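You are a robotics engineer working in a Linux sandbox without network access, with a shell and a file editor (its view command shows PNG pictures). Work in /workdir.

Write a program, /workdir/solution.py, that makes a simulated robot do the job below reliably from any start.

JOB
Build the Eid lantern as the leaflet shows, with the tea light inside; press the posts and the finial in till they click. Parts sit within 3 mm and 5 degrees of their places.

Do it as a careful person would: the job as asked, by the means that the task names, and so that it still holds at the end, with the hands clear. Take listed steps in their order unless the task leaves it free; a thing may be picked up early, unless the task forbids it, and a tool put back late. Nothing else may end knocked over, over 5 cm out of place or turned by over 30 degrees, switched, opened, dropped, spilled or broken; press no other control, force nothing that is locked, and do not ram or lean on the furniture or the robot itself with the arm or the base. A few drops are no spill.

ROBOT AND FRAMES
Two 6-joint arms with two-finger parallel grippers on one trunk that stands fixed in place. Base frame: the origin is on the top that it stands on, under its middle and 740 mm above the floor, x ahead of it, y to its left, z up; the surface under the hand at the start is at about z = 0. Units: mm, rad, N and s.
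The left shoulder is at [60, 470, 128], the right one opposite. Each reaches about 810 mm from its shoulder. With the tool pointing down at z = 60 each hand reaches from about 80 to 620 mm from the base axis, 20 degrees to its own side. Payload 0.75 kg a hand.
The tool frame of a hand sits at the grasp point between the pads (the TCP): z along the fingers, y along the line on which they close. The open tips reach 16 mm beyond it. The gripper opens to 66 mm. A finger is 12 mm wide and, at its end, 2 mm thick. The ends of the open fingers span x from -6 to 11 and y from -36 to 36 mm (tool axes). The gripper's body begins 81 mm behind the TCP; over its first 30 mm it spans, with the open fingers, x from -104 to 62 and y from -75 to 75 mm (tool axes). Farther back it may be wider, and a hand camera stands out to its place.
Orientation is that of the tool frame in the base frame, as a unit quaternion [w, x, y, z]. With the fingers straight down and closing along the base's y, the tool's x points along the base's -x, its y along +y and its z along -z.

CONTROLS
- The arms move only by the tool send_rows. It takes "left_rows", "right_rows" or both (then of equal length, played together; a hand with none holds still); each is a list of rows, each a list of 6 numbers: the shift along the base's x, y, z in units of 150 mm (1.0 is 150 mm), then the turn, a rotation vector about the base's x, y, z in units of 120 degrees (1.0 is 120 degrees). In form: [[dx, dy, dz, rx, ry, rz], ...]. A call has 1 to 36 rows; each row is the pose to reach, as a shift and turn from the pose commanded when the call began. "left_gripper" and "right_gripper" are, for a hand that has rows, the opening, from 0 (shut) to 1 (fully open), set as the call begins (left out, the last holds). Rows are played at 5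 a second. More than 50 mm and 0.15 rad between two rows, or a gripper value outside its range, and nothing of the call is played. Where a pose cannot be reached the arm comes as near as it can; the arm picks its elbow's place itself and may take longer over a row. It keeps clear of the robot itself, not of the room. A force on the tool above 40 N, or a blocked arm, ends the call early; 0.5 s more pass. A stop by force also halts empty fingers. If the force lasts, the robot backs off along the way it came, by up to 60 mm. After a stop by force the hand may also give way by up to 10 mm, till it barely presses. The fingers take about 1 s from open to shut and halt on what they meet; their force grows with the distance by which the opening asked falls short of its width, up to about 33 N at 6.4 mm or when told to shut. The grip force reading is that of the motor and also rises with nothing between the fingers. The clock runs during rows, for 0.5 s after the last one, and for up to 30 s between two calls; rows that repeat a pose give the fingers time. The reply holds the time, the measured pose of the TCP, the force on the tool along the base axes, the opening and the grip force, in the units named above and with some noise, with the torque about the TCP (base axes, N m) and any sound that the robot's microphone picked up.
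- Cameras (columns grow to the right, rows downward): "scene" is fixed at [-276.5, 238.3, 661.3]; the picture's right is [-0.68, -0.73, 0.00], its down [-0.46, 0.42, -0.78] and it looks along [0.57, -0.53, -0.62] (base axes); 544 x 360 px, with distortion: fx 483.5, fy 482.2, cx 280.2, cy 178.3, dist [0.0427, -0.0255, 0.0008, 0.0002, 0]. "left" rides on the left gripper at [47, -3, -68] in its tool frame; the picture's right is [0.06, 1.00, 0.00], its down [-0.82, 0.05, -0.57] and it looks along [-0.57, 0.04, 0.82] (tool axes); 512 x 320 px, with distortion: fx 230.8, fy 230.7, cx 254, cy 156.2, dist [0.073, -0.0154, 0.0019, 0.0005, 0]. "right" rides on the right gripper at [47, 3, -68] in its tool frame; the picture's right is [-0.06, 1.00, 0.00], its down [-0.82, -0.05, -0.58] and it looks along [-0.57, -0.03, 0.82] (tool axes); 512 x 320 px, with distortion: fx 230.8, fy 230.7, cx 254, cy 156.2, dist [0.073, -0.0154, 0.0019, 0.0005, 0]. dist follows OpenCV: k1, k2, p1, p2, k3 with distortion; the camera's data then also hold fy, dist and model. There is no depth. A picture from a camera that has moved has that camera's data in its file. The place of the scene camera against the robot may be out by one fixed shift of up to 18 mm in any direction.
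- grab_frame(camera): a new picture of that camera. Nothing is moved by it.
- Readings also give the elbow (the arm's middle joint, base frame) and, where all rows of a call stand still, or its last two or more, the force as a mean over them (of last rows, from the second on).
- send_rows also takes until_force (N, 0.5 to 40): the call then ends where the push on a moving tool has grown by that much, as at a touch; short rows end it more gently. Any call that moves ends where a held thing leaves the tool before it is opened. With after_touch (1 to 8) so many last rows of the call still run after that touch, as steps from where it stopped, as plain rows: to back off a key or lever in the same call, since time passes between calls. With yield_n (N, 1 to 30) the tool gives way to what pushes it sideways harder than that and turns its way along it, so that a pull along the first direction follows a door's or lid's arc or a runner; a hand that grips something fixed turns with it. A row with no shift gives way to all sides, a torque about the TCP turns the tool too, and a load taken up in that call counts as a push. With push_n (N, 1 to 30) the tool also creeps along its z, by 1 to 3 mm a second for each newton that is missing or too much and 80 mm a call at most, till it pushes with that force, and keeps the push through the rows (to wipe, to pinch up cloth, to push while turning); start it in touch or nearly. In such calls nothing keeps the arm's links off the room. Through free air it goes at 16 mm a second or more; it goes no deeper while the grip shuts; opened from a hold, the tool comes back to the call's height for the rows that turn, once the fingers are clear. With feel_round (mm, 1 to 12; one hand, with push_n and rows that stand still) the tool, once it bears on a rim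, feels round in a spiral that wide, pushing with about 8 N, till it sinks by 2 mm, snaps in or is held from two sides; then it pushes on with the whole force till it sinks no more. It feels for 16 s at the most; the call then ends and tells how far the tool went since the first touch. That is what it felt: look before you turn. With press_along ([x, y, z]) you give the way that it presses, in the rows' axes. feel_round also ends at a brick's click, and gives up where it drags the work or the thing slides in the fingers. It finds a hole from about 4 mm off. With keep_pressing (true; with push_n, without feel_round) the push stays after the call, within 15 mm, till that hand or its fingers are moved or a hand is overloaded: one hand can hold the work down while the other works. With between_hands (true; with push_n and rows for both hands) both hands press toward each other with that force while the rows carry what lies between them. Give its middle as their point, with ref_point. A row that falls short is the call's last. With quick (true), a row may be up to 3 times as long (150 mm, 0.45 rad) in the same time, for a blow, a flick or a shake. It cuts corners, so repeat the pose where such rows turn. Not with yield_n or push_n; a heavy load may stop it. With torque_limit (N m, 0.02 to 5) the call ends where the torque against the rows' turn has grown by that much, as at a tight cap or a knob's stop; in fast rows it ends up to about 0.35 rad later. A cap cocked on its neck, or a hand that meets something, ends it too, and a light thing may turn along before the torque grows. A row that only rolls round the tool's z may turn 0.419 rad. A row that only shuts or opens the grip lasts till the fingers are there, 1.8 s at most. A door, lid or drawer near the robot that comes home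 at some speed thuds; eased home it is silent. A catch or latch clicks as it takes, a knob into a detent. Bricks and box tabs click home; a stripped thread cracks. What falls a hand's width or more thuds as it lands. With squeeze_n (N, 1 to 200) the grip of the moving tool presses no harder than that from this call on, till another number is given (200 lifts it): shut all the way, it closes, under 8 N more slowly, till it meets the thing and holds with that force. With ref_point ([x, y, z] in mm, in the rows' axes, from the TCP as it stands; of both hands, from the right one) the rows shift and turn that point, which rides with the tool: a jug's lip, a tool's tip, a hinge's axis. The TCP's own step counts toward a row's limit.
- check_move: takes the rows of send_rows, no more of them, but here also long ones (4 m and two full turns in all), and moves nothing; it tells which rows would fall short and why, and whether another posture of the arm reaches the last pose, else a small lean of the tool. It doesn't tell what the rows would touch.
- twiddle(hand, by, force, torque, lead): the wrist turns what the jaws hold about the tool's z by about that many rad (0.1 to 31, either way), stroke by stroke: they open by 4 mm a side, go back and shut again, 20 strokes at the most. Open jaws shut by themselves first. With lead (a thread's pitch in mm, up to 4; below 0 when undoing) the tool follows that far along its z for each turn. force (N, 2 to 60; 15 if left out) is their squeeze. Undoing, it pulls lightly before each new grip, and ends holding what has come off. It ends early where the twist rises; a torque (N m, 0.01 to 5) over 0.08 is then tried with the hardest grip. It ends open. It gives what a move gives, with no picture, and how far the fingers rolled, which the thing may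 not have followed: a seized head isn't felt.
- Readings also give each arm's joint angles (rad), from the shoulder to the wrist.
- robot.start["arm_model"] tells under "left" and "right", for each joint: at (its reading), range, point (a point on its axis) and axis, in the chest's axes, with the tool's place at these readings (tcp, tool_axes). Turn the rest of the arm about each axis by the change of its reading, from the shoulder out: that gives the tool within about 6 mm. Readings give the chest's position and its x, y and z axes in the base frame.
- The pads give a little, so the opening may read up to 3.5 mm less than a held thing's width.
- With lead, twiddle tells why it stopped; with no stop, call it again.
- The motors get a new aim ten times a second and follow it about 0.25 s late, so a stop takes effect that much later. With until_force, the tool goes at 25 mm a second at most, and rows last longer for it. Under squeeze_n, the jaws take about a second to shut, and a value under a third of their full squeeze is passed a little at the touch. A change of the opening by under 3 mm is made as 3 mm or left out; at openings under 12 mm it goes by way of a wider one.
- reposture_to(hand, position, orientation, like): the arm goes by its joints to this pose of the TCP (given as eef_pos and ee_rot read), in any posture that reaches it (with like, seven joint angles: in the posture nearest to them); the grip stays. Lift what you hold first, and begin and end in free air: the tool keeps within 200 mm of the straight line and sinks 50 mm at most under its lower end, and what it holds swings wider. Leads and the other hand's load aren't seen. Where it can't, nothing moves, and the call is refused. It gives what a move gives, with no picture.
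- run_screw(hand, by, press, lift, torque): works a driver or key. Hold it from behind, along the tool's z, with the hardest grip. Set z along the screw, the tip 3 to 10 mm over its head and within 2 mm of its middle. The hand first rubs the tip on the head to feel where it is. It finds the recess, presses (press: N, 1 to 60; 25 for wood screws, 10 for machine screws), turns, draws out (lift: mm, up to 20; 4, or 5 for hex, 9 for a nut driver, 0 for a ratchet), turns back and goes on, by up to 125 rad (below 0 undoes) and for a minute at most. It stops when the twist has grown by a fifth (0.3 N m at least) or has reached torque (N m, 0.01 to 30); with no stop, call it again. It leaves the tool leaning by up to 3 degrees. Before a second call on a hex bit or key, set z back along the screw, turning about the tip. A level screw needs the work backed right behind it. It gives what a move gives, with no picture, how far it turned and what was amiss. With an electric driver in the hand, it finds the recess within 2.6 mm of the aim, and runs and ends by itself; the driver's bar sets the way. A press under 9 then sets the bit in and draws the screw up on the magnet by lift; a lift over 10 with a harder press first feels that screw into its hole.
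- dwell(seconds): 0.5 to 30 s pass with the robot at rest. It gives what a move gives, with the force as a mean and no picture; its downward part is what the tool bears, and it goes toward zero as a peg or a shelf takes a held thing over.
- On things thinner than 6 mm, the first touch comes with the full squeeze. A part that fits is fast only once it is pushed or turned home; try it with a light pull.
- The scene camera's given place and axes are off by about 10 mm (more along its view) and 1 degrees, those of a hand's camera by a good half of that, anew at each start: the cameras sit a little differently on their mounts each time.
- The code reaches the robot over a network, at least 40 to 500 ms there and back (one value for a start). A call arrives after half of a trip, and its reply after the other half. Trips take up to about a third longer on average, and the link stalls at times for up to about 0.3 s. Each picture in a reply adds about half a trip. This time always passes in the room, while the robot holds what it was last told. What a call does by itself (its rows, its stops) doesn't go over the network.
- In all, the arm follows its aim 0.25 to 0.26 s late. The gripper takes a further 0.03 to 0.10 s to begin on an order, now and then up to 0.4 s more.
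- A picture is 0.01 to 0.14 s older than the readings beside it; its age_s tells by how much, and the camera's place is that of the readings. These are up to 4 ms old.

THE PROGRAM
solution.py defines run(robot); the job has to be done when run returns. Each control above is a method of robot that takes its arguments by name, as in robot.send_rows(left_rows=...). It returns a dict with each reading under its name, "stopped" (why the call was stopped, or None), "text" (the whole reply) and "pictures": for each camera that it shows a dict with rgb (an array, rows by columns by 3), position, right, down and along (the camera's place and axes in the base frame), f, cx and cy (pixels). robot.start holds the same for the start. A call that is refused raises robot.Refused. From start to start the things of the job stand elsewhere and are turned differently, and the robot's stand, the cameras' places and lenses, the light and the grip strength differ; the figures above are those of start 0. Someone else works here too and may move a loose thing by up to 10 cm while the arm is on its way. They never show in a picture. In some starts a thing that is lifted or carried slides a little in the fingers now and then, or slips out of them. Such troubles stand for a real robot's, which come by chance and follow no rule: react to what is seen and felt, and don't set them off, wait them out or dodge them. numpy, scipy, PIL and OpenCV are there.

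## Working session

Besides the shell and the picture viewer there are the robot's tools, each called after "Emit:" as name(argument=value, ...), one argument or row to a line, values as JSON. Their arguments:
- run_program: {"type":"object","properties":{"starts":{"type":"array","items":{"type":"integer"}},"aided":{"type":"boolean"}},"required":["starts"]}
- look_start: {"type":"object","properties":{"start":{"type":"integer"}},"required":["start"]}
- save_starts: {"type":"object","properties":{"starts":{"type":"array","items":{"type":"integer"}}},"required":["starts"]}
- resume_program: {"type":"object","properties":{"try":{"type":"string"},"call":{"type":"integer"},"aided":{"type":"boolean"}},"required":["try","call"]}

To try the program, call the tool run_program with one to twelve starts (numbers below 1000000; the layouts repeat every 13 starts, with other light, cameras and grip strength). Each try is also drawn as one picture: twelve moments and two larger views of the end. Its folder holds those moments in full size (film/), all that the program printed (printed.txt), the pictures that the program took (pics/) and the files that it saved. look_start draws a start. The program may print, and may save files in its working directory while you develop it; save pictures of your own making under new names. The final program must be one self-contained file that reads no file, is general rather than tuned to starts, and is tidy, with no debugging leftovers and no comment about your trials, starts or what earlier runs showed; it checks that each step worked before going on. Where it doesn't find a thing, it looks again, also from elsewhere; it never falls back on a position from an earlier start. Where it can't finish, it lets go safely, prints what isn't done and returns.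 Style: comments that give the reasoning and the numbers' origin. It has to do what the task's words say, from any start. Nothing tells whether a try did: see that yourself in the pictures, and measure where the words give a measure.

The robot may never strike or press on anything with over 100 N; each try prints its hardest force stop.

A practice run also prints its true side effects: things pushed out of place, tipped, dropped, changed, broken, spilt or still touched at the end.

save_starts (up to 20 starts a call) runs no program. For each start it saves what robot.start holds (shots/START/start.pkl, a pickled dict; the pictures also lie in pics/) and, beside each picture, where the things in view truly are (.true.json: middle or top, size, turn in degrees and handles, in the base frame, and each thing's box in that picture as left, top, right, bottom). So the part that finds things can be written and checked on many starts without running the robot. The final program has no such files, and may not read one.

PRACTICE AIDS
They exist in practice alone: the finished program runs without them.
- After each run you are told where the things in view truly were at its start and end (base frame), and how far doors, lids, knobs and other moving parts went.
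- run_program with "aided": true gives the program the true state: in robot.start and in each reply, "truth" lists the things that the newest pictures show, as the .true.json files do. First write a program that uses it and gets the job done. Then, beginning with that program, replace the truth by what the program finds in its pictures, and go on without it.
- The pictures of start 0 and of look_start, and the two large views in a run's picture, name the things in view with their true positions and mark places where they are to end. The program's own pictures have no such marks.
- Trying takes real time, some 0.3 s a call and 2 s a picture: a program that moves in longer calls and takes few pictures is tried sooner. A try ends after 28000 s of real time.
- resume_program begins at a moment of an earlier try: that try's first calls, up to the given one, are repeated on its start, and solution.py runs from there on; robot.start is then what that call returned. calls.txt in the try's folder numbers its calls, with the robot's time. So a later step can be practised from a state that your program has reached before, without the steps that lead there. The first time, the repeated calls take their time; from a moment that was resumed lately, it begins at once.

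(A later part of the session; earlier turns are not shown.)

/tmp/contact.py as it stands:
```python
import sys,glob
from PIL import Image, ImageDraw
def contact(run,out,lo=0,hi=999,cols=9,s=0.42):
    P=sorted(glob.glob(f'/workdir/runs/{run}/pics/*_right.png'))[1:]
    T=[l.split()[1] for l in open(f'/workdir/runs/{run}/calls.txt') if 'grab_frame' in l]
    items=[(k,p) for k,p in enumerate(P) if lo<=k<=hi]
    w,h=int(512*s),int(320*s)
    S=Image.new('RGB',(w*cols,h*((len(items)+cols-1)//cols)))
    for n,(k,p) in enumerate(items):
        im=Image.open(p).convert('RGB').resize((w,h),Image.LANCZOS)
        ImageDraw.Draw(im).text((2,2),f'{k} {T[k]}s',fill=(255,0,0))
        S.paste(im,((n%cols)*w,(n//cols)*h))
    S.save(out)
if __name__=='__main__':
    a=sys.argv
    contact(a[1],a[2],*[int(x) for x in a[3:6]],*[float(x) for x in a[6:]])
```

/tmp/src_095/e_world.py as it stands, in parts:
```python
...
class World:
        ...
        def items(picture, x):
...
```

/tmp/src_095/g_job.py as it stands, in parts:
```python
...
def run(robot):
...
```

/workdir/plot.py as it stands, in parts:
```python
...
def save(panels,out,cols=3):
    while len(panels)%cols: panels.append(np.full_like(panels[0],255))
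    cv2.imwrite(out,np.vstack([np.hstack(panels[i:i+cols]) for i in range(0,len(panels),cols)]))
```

View /tmp/c1.png

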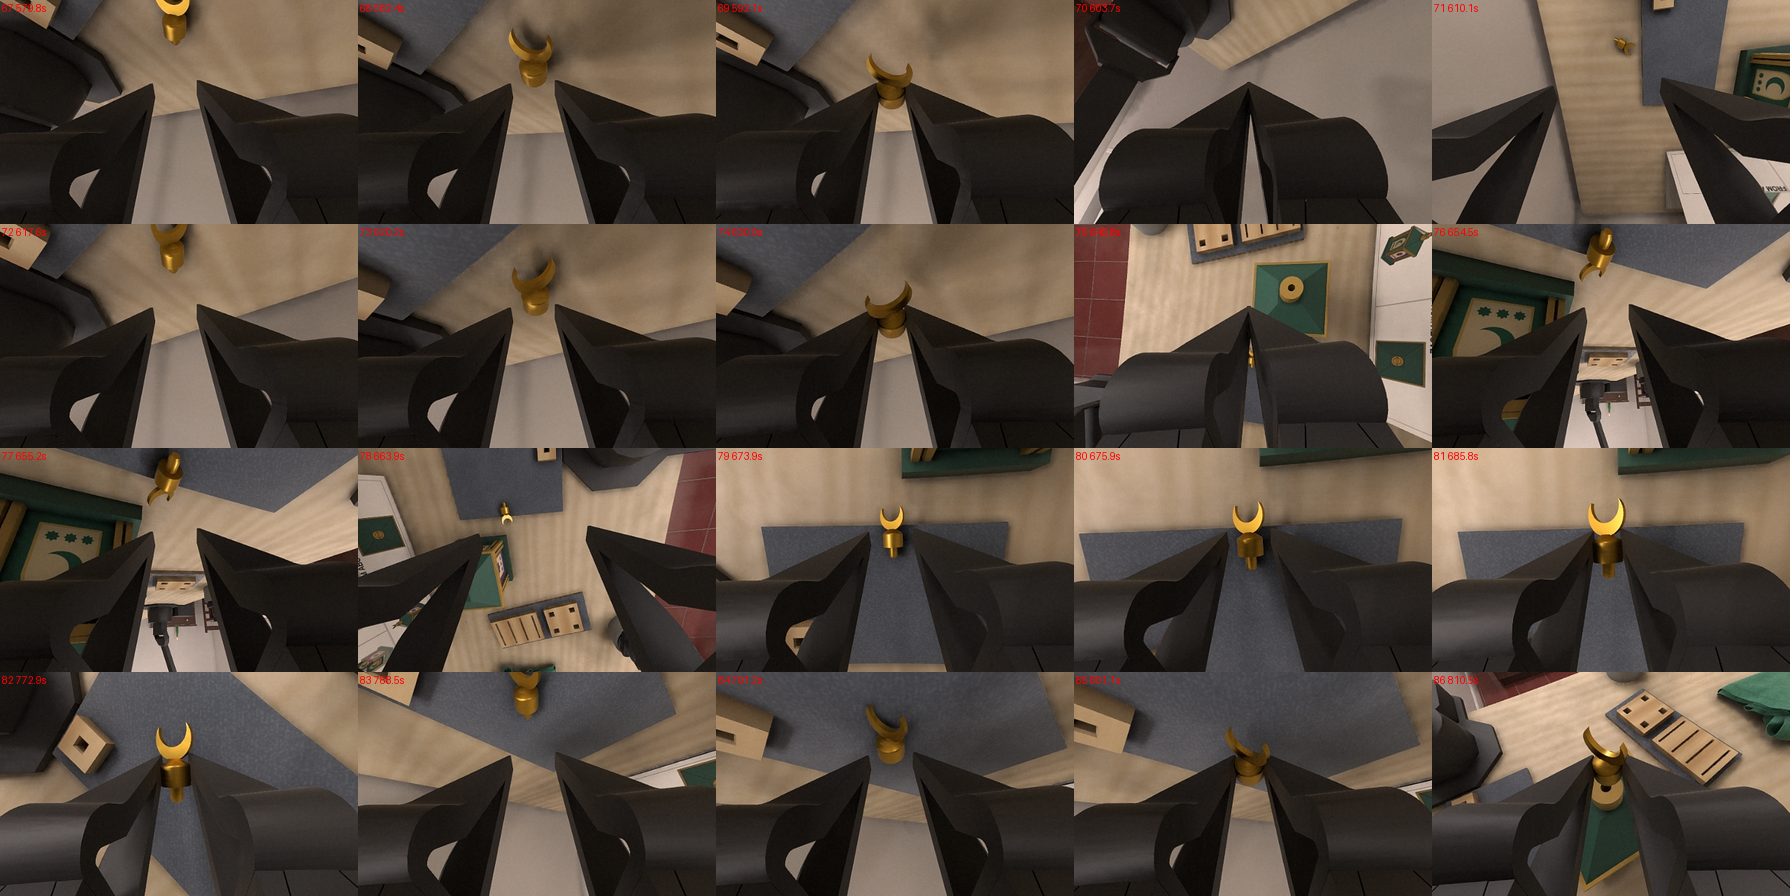

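View /tmp/c2.png

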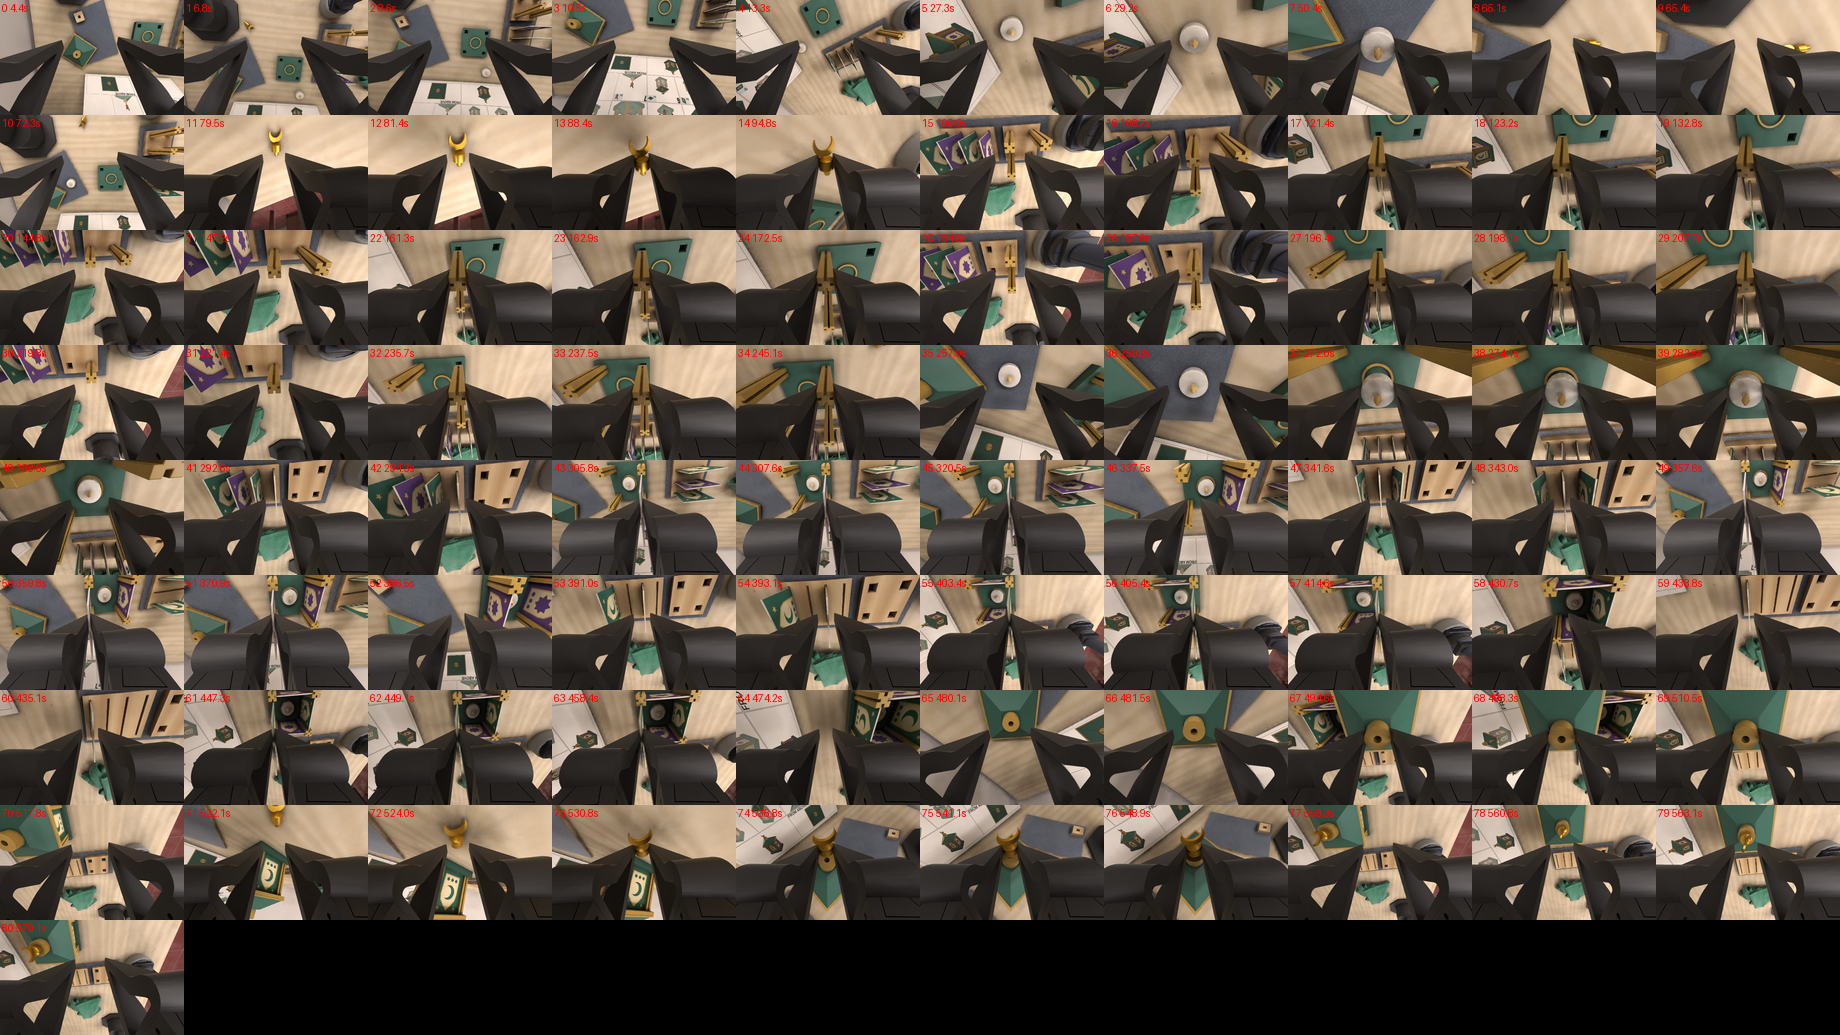

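```bash
cd /workdir && sed -n 1,135p src/g_job.py
```

```text
# ---------------------------------------------------------------- grips and seats

class Grip:
    """How a part is taken: its width between the pads, their opening on the way to it, a function that
    lists the tool's poses for the part's pose, and whether the pads lie on flat faces. Grips are deep, since
    a part may slide down. `views` says how far aside of those poses, and above, the camera sees how it sits."""

    def __init__(self, width, opening, poses, flats=False, views=((0, 45), (0, 85))):
        self.width, self.opening, self.poses, self.flats, self.views = width, opening, poses, flats, views


class Seat:
    """A part's pose on another thing, the turns about its z that are as good, and the height above it
    at which a near miss leaves the part."""

    def __init__(self, on, T, turns, rim):
        self.on, self.pose, self.turns, self.rim = on, T, turns, rim


def pinch(point, heading, lean=0.0):
    """The tool's pose with its fingertips at a point."""
    return shift(*point) @ aimed(heading, lean * DEG) @ shift(*-FINGERTIP)


def post_poses(T):
    return [T @ pinch((0, 0, POST_LENGTH - 25), heading, lean) for heading in QUARTERS for lean in range(0, 25, 4)]


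def fallen_post_poses(places, angles, roll=0):
    """At places along it, at angles to it (0 is from its top) and rolled against its faces, with the tips
    5 mm past its axis, and without the rest of it meeting the hand."""
    grips = [pinch((0, 0, z), way + off * DEG, a) @ shift(z=5)
             for z, way, a, off in itertools.product(places, QUARTERS, angles, sorted({roll, -roll}))]
    grips = [G for G in grips if HAND.distance(apply(inv(G), POST.cloud())) > 5]
    return lambda T: [T @ G for G in grips]


def panel_poses(T):
    """It leans in its slot, and the fingers will set it upright. The camera has to see its near lower corner,
    so the more the hand must lean for reach, the nearer to that edge it grips. Beyond 12 degrees the upper
    corner would be in the pads' shadow; then it grips in the middle, where a slide won't turn the panel."""
    T = flat(*T[:2, 3], yaw_of(T), T[2, 3])
    across = {lean: 22 - 0.7 * lean - PANEL_WIDTH / 2 if lean <= 12 else 0 for lean in range(0, 49, 4)}
    return [T @ turn(Z * a) @ pinch((x, 0, PANEL_HEIGHT - 20), 0, lean) for a in HALVES for lean, x in across.items()]


def tea_light_poses(T, headings=ALL_ROUND, leans=(0,), height=RING_HEIGHT):
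    """As low on its wall as the ring will let the fingertips go."""
    return [pinch(apply(T, (0, 0, height + abs(lean) / 10)), heading, lean) @ shift(x=1.5)
            for heading in headings for lean in leans]


def tipped_light_poses(T, heading=None):
    """Across its middle, with the tips 6 mm past that. Without a heading the hand is square to its axis, as far
    as the table lets it lean. The camera is on the foot's side; from the other it would look past the light."""
    square = [(np.arctan2(T[1, 2], T[0, 2]), max(90 - tilt_of(T) / DEG, -40))]
    aims = square if heading is None else [(heading, lean) for lean in range(-36, 25, 6)]
    return [pinch(apply(T, (0, 0, TEA_LIGHT_HEIGHT / 2)), *aim) @ shift(z=6) for aim in aims]


def roof_poses(T):
    return [T @ pinch((0, 0, COLLAR_TOP - 16), heading, lean) for heading in QUARTERS for lean in (0, 8, 16, 24)]


def finial_poses(T, leans=(32,), ways=(np.pi,), rolls=(0, 14, -14)):
    """High on the barrel, with the tips past its axis to a millimetre over the table. It has to be stood up
    by a quarter turn, so the hand leans a third of that toward the peg, and the rest back over the roof."""
    x, y, z = apply(T, (0, 0, 12))
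    along = flat(x, y, np.arctan2(T[1, 2], T[0, 2]), z)
    return [along @ turn(X * roll * DEG) @ pinch((0, 0, 0), way, lean) @ shift(z=6.5)
            for way in ways for lean in leans for roll in rolls]


def lying_crescent_poses(T, skews):
    """Across the crescent, with the hand not rolled: it is 3 mm thick on 23 mm of width, and would tip over."""
    middle, along = apply(T, (0, 0, CRESCENT_MIDDLE)), np.arctan2(T[1, 2], T[0, 2])
    return [pinch(middle, along + way + skew * DEG, lean) @ shift(z=5)
            for way in HALVES for skew in skews for lean in range(-32, 33, 8)]


def crescent_poses(T, yaw):
    """For the standing finial: on the crescent's solid foot, with the pads in the plane that it is to take."""
    return [pinch(apply(T, (0, 0, 20)), yaw + a, lean) for a in HALVES for lean in range(0, 45, 4)]


POST_GRIP = Grip(16, 36, post_poses, True)
TEA_LIGHT_GRIP = Grip(38, 62, tea_light_poses)
# A panel's height shows only from the side, and so do the posts under the roof.
PANEL_GRIP = Grip(2, 20, panel_poses, True, [(aside, 45) for aside in (-70, 70, -45, 45)])
ROOF_GRIP = Grip(28, 50, roof_poses, False, [(aside, 45) for aside in (125, -125, 90, -90)])
FINIAL_GRIP = Grip(18, 27, finial_poses)
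# Held near its top and at 60 degrees at most, a post can be stood up with the hand clear of the table.
POST_BY_TOP = Grip(16, 30, fallen_post_poses((85, 70), range(-60, 61, 10)), True)
# Held square to its axis, a tipped tea light is brought from overturned to 53 degrees by leans of 40 each way.
TIPPED_LIGHT_GRIP = Grip(38, 56, tipped_light_poses)
# For fetching them out of a tight spot, any grip will do.
POST_ANYHOW = [Grip(16, 28, fallen_post_poses((50, 70, 30, 92, 8), range(-130, 131, 10), roll), True)
               for roll in (0, 16, 32)]
TEA_LIGHT_ANYHOW = Grip(38, 56, lambda T: tea_light_poses(T, leans=(0, 12, -12, 24, -24, 36)))
# Off the middle of the base, the posts leave room only for fingers that are nearly shut: these take the flame.
TEA_LIGHT_BY_FLAME = Grip(8.8, 18, lambda T: tea_light_poses(T, leans=range(-48, 49, 12), height=20))
FINIAL_ANYHOW = Grip(18, 27, lambda T: finial_poses(T, range(-32, 33, 8), HALVES, range(-28, 29, 14)))
# The crescent's rim is round, so the pads may meet it askew. Where it stands on that, they take its faces.
FINIAL_BY_RIM = Grip(23.4, 31, lambda T: lying_crescent_poses(T, (0, 13, -13)))
FINIAL_BY_FACES = Grip(3, 24, lambda T: lying_crescent_poses(T, (0,)), True)


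def squared(T, flats):
    """A thing's pose in the tool frame once the pads have shut on it: its axis lies between them,
    and with `flats` a pair of its faces lies against them. What is taken askew on purpose stays so."""
    axis = T[:3, 2]
    if abs(axis[1]) > 0.15:
        return T
    T = shift(*FINGERTIP) @ turn(np.cross(axis, unit(axis * (1, 0, 1)))) @ shift(*-FINGERTIP) @ T
    if flats:
        T = T @ turn(Z * wrap(np.arctan2(T[1, 1], T[1, 0]), 90 * DEG))
    return shift(y=-T[1, 3]) @ T


# ---------------------------------------------------------------- taking parts and putting them down

class Handling(Bench):
    JOSTLED = spread([1.5, 1.5, 0], [0, 0, 0.8])
    # The pads keep a part in their plane to a few tenths; within it, it may sit anyhow.
    IN_GRIP = spread([1, 0.2, 1], [0.35, 1.5, 0.35])
    CREEP = spread([0.3, 0.05, 0.5], [0.05, 0.3, 0.05])
    DROPPED = spread([1.5, 1.5, 3], [3, 3, 3])
    FAST = spread([0.1] * 3, [0.1, 0.1, 0.3])
    # Where room is scarce, less will do; last of all a fingertip may graze an edge.
    ROOMS = (4, 1.5, 0, -1)
    earlier_clicks = 0

    def see(self, *things):
```

```bash
cd /workdir && for s in 10001 10004 10005 10008; do python3 /tmp/contact.py 095_start$s /tmp/c_$s.png 0 110 16 0.225; done; python3 - <<'E'
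from PIL import Image
ims=[Image.open(f'/tmp/c_{s}.png') for s in (10001,10004,10005,10008)]
W=max(i.width for i in ims);H=sum(i.height+8 for i in ims)
S=Image.new('RGB',(W,H),'white');y=0
for i in ims: S.paste(i,(0,y)); y+=i.height+8
S.save('/tmp/c3.png');print(S.size)
E
```

```text
(1840, 1472)
```

View /tmp/c3.png

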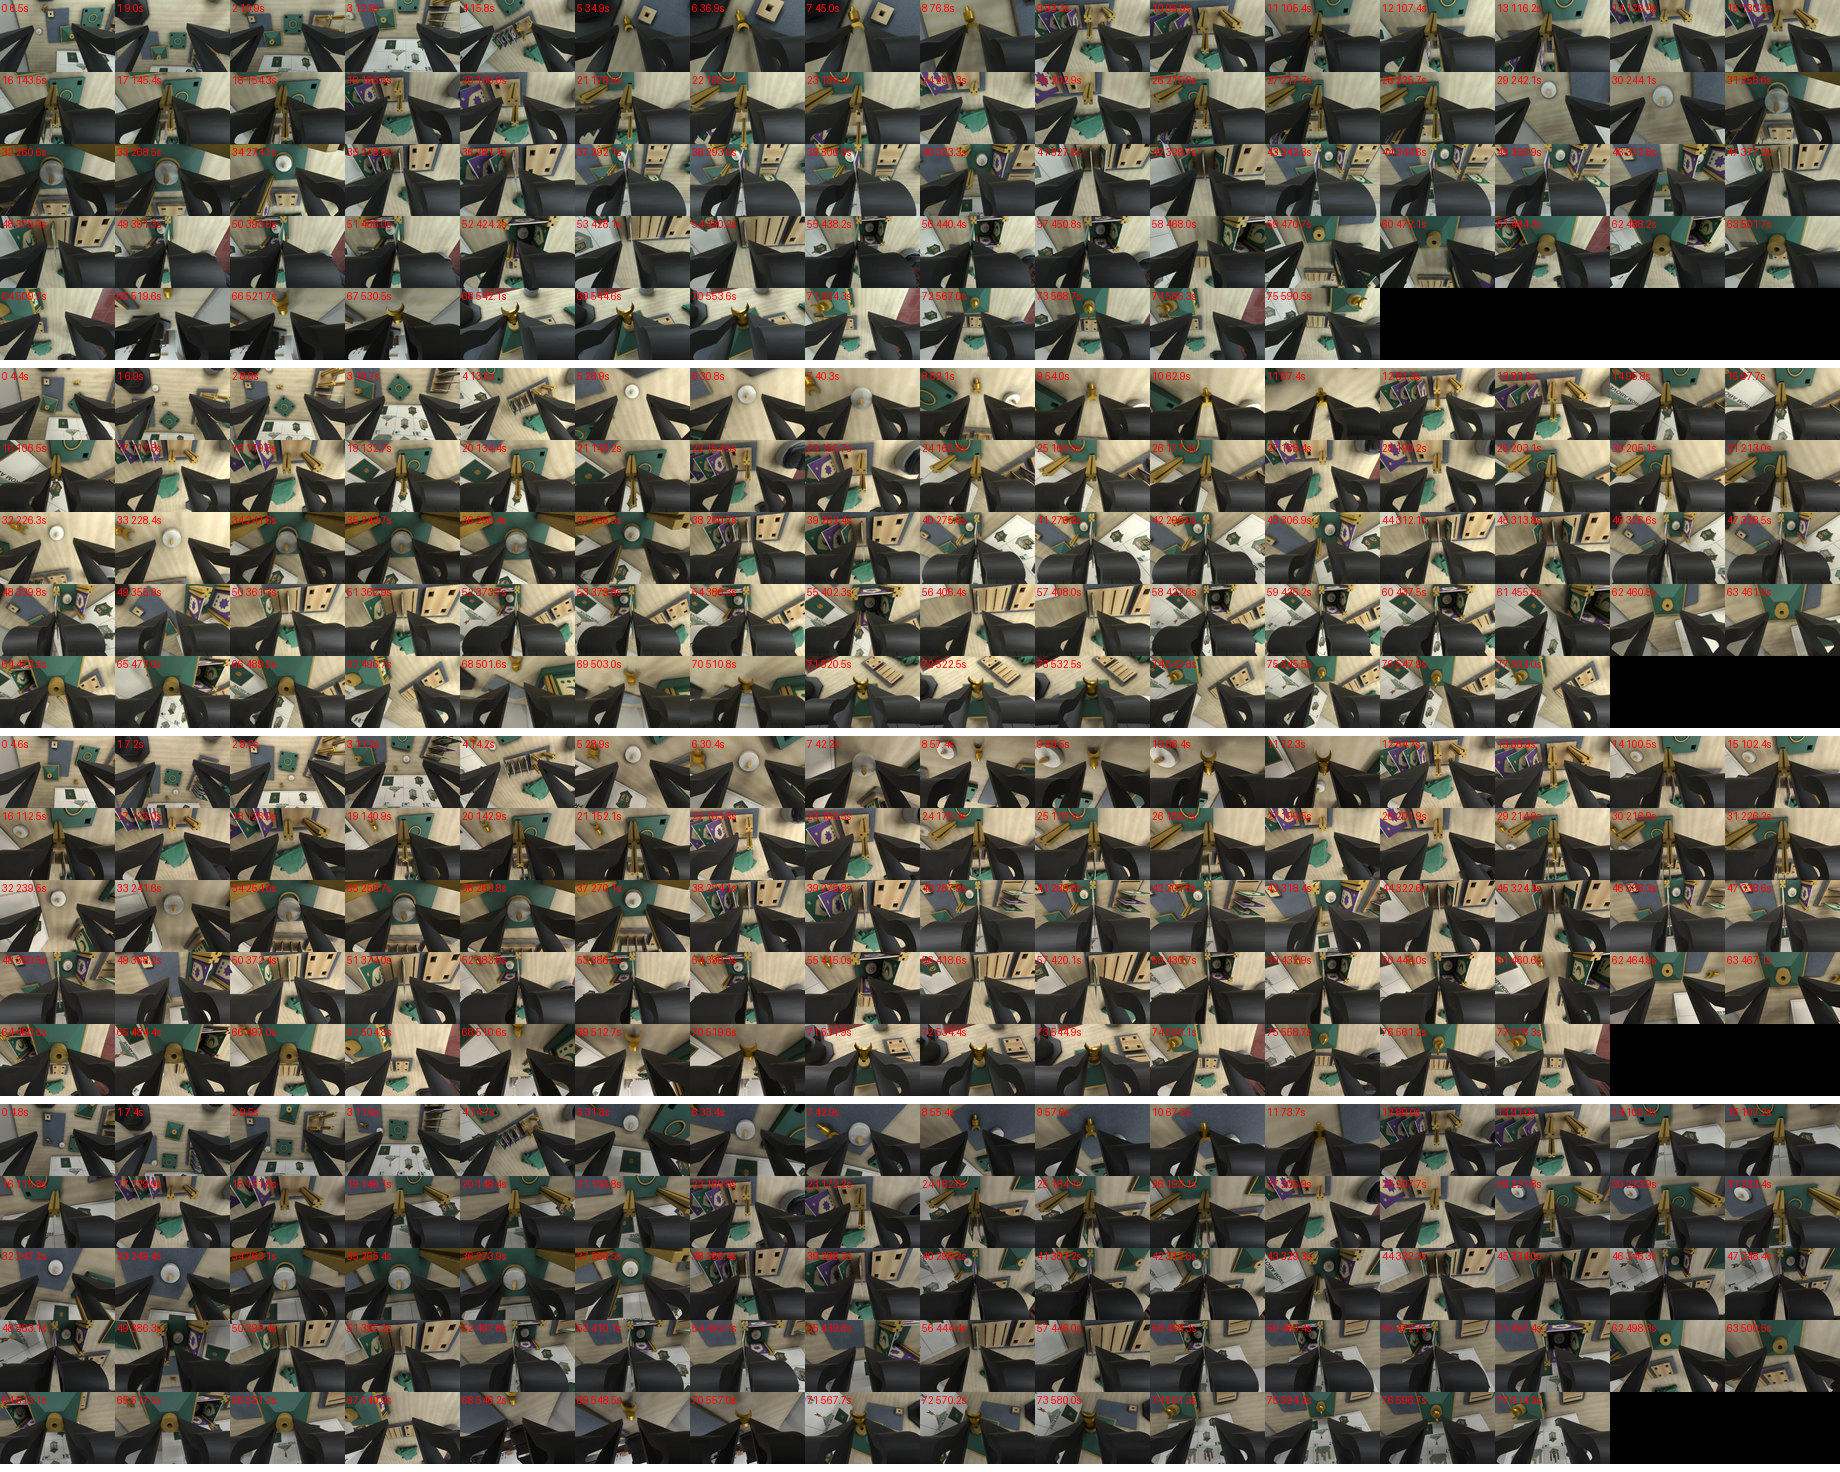

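```bash
cd /workdir && python3 - <<'E'
import glob
from PIL import Image, ImageDraw
idx={10001:34,10002:40,10003:34,10004:37,10005:37,10006:36,10007:30,10008:37,10009:34,10010:34,10011:34,10012:34}
S=Image.new('RGB',(300*6,200*4))
for n,(s,k) in enumerate(idx.items()):
    P=sorted(glob.glob(f'runs/095_start{s}/pics/*_right.png'))[1:]
    for r,j in enumerate((k,k+21)):
        im=Image.open(P[j]).convert('RGB').crop((106,0,406,200))
        if r: im=im.point(lambda v:int(255*(v/255)**0.65))
        ImageDraw.Draw(im).text((2,2),f'{s} #{j}',fill=(255,0,0))
        S.paste(im,((n%6)*300,((n//6)*2+r)*200))
S.save('/tmp/c4.png')
for s in (10003,10009,10010,10011,10012,10007):
    import subprocess; subprocess.run(f'python3 /tmp/contact.py 095_start{s} /tmp/c_{s}.png 0 110 19 0.19',shell=True)
ims=[Image.open(f'/tmp/c_{s}.png') for s in (10003,10007,10009,10010,10011,10012)]
W=max(i.width for i in ims);H=sum(i.height+8 for i in ims)
S=Image.new('RGB',(W,H),'white');y=0
for i in ims: S.paste(i,(0,y)); y+=i.height+8
S.save('/tmp/c3.png');print(S.size)
E
```

```text
(1843, 1488)
```

View /tmp/c4.png

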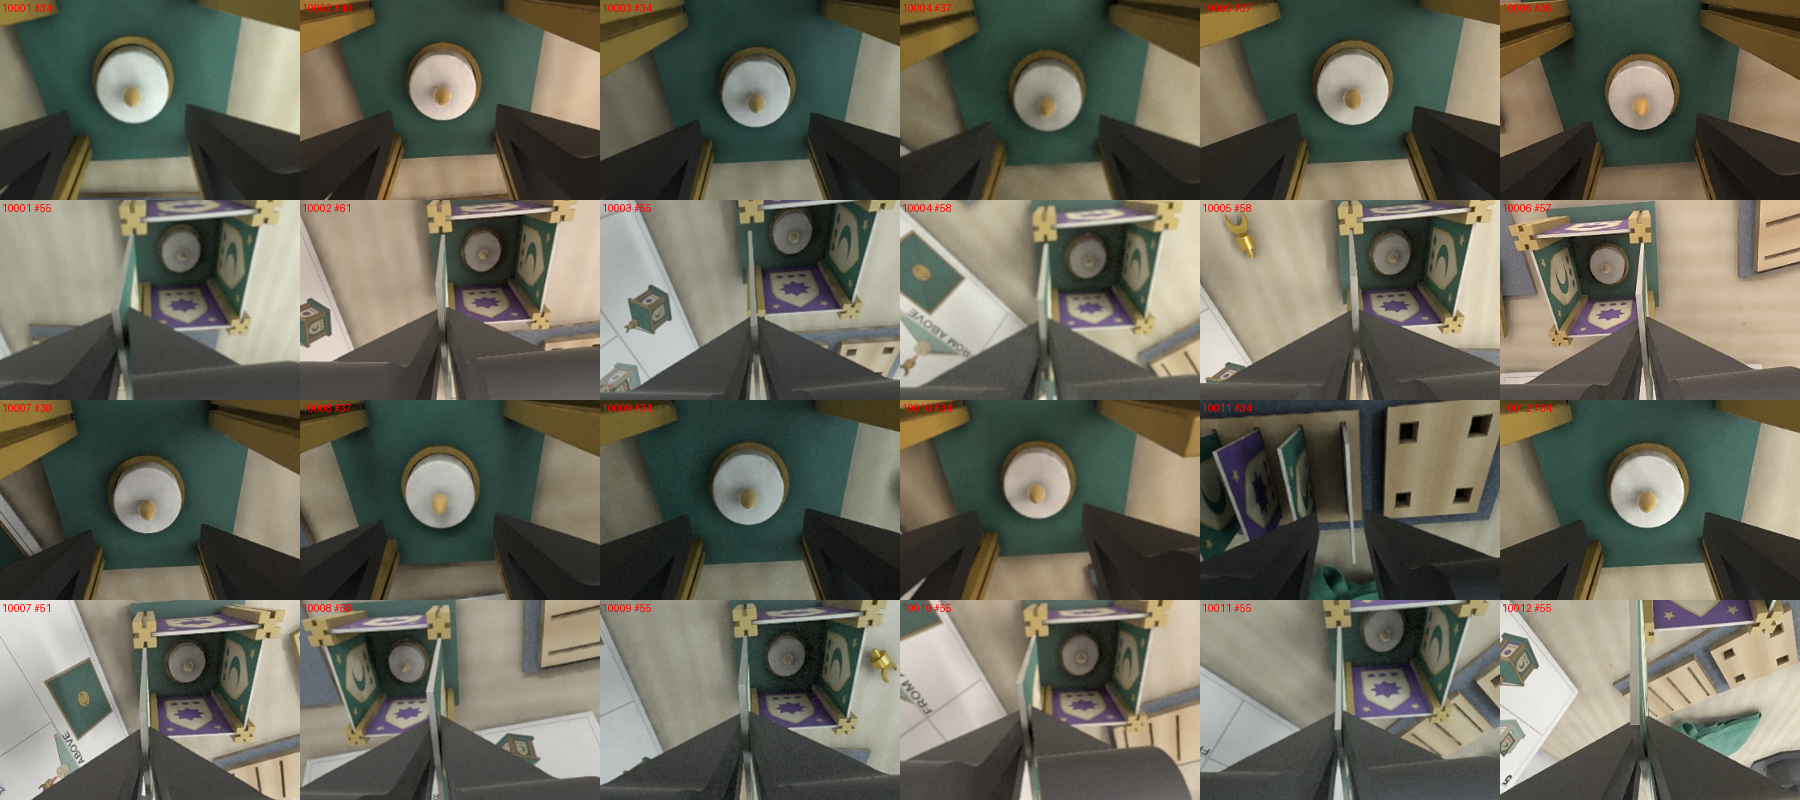

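View /tmp/c3.png

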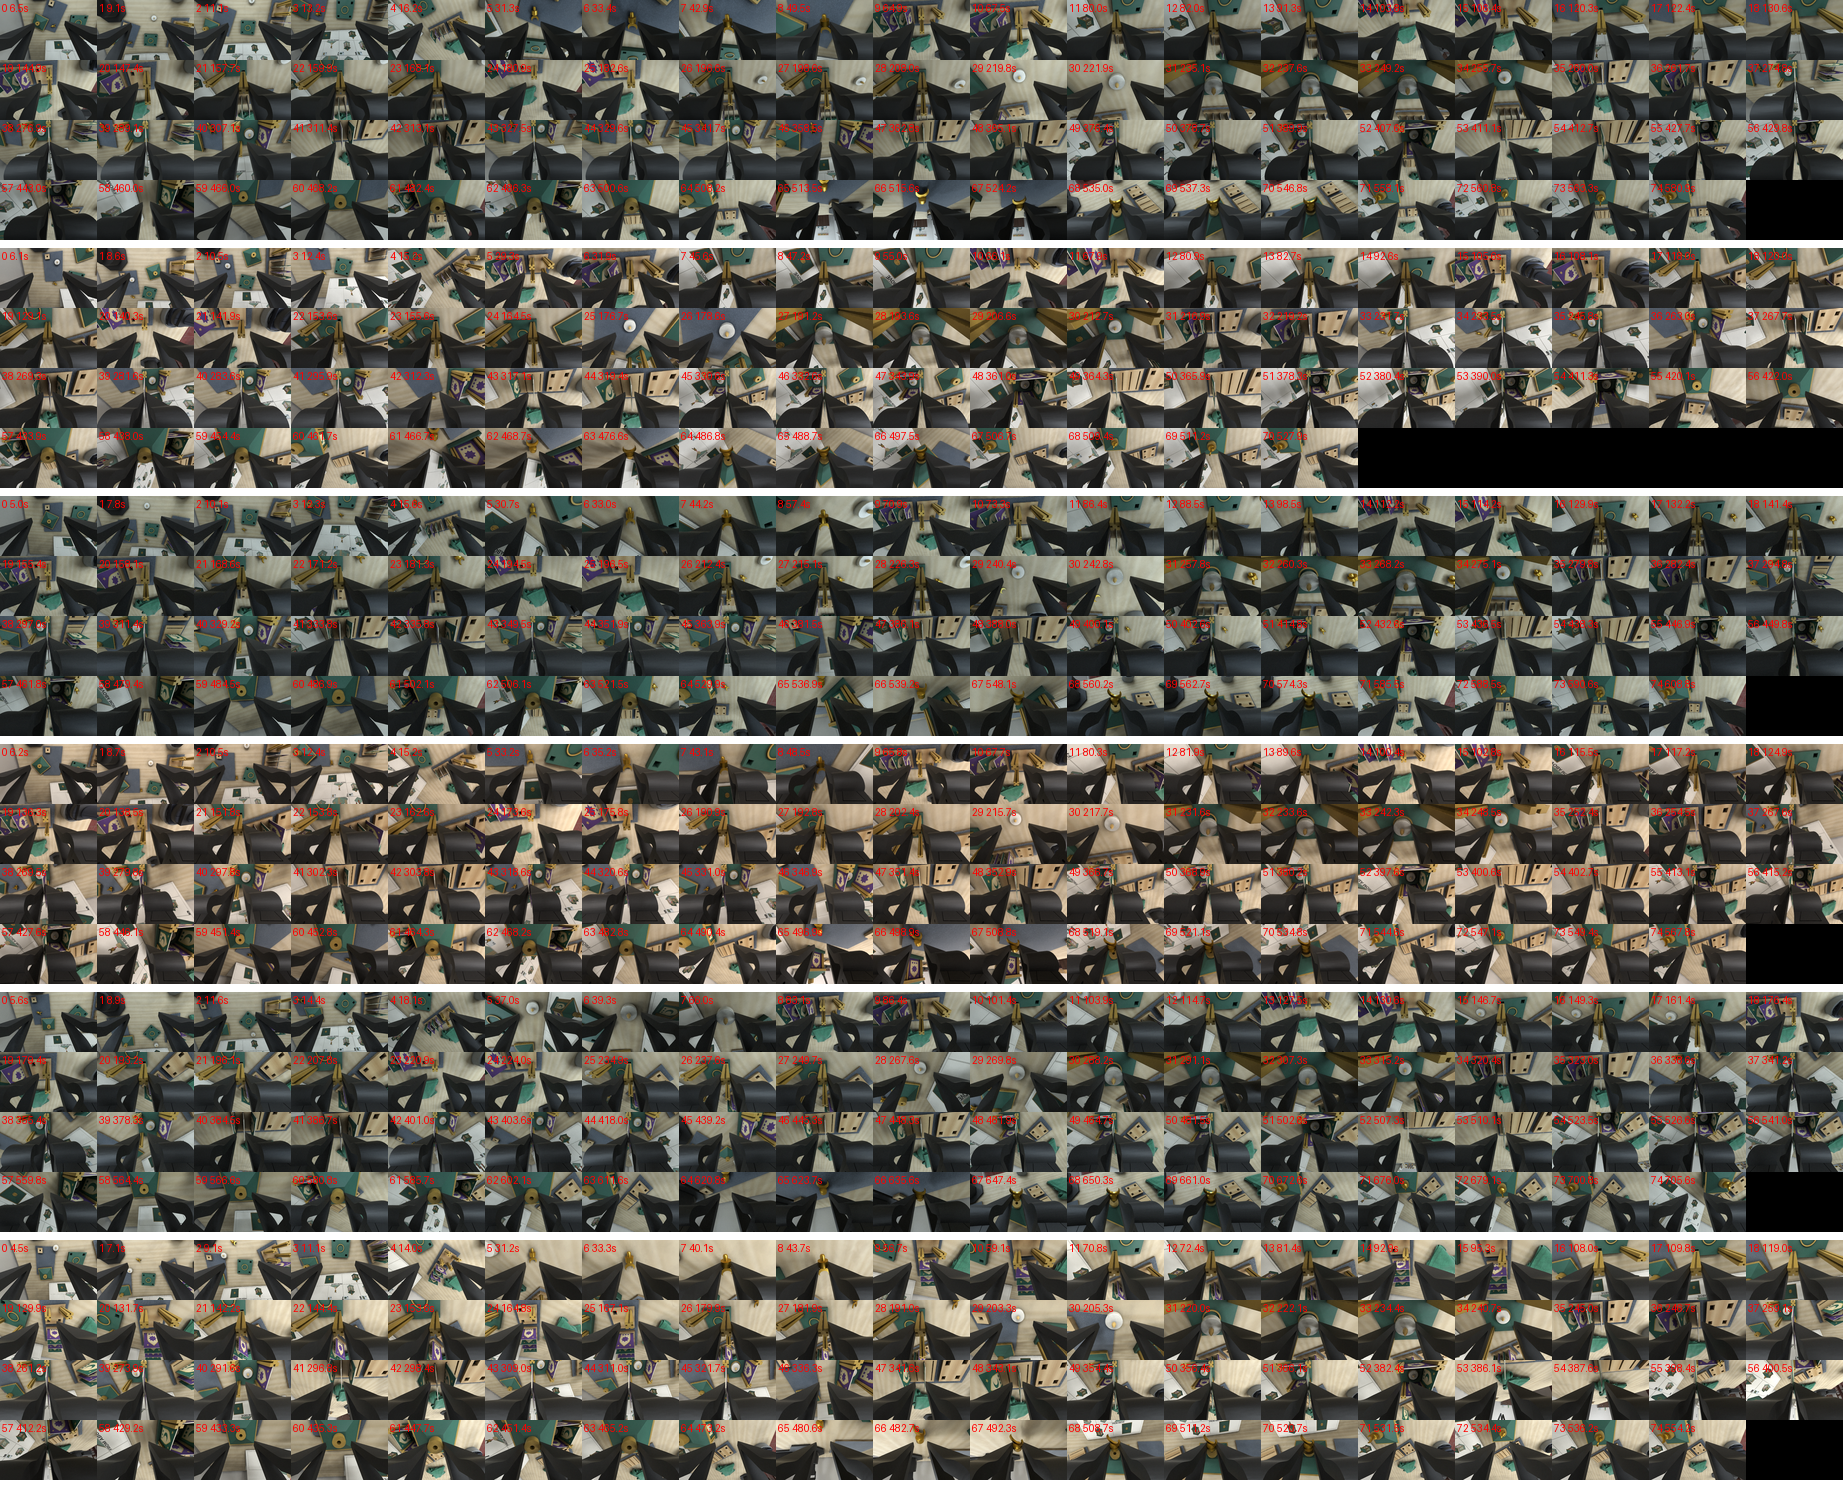

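```bash
cd /workdir && python3 /tmp/contact.py 095_start10012 /tmp/c1.png 53 64 4 0.8
```

```text
(no output)
```

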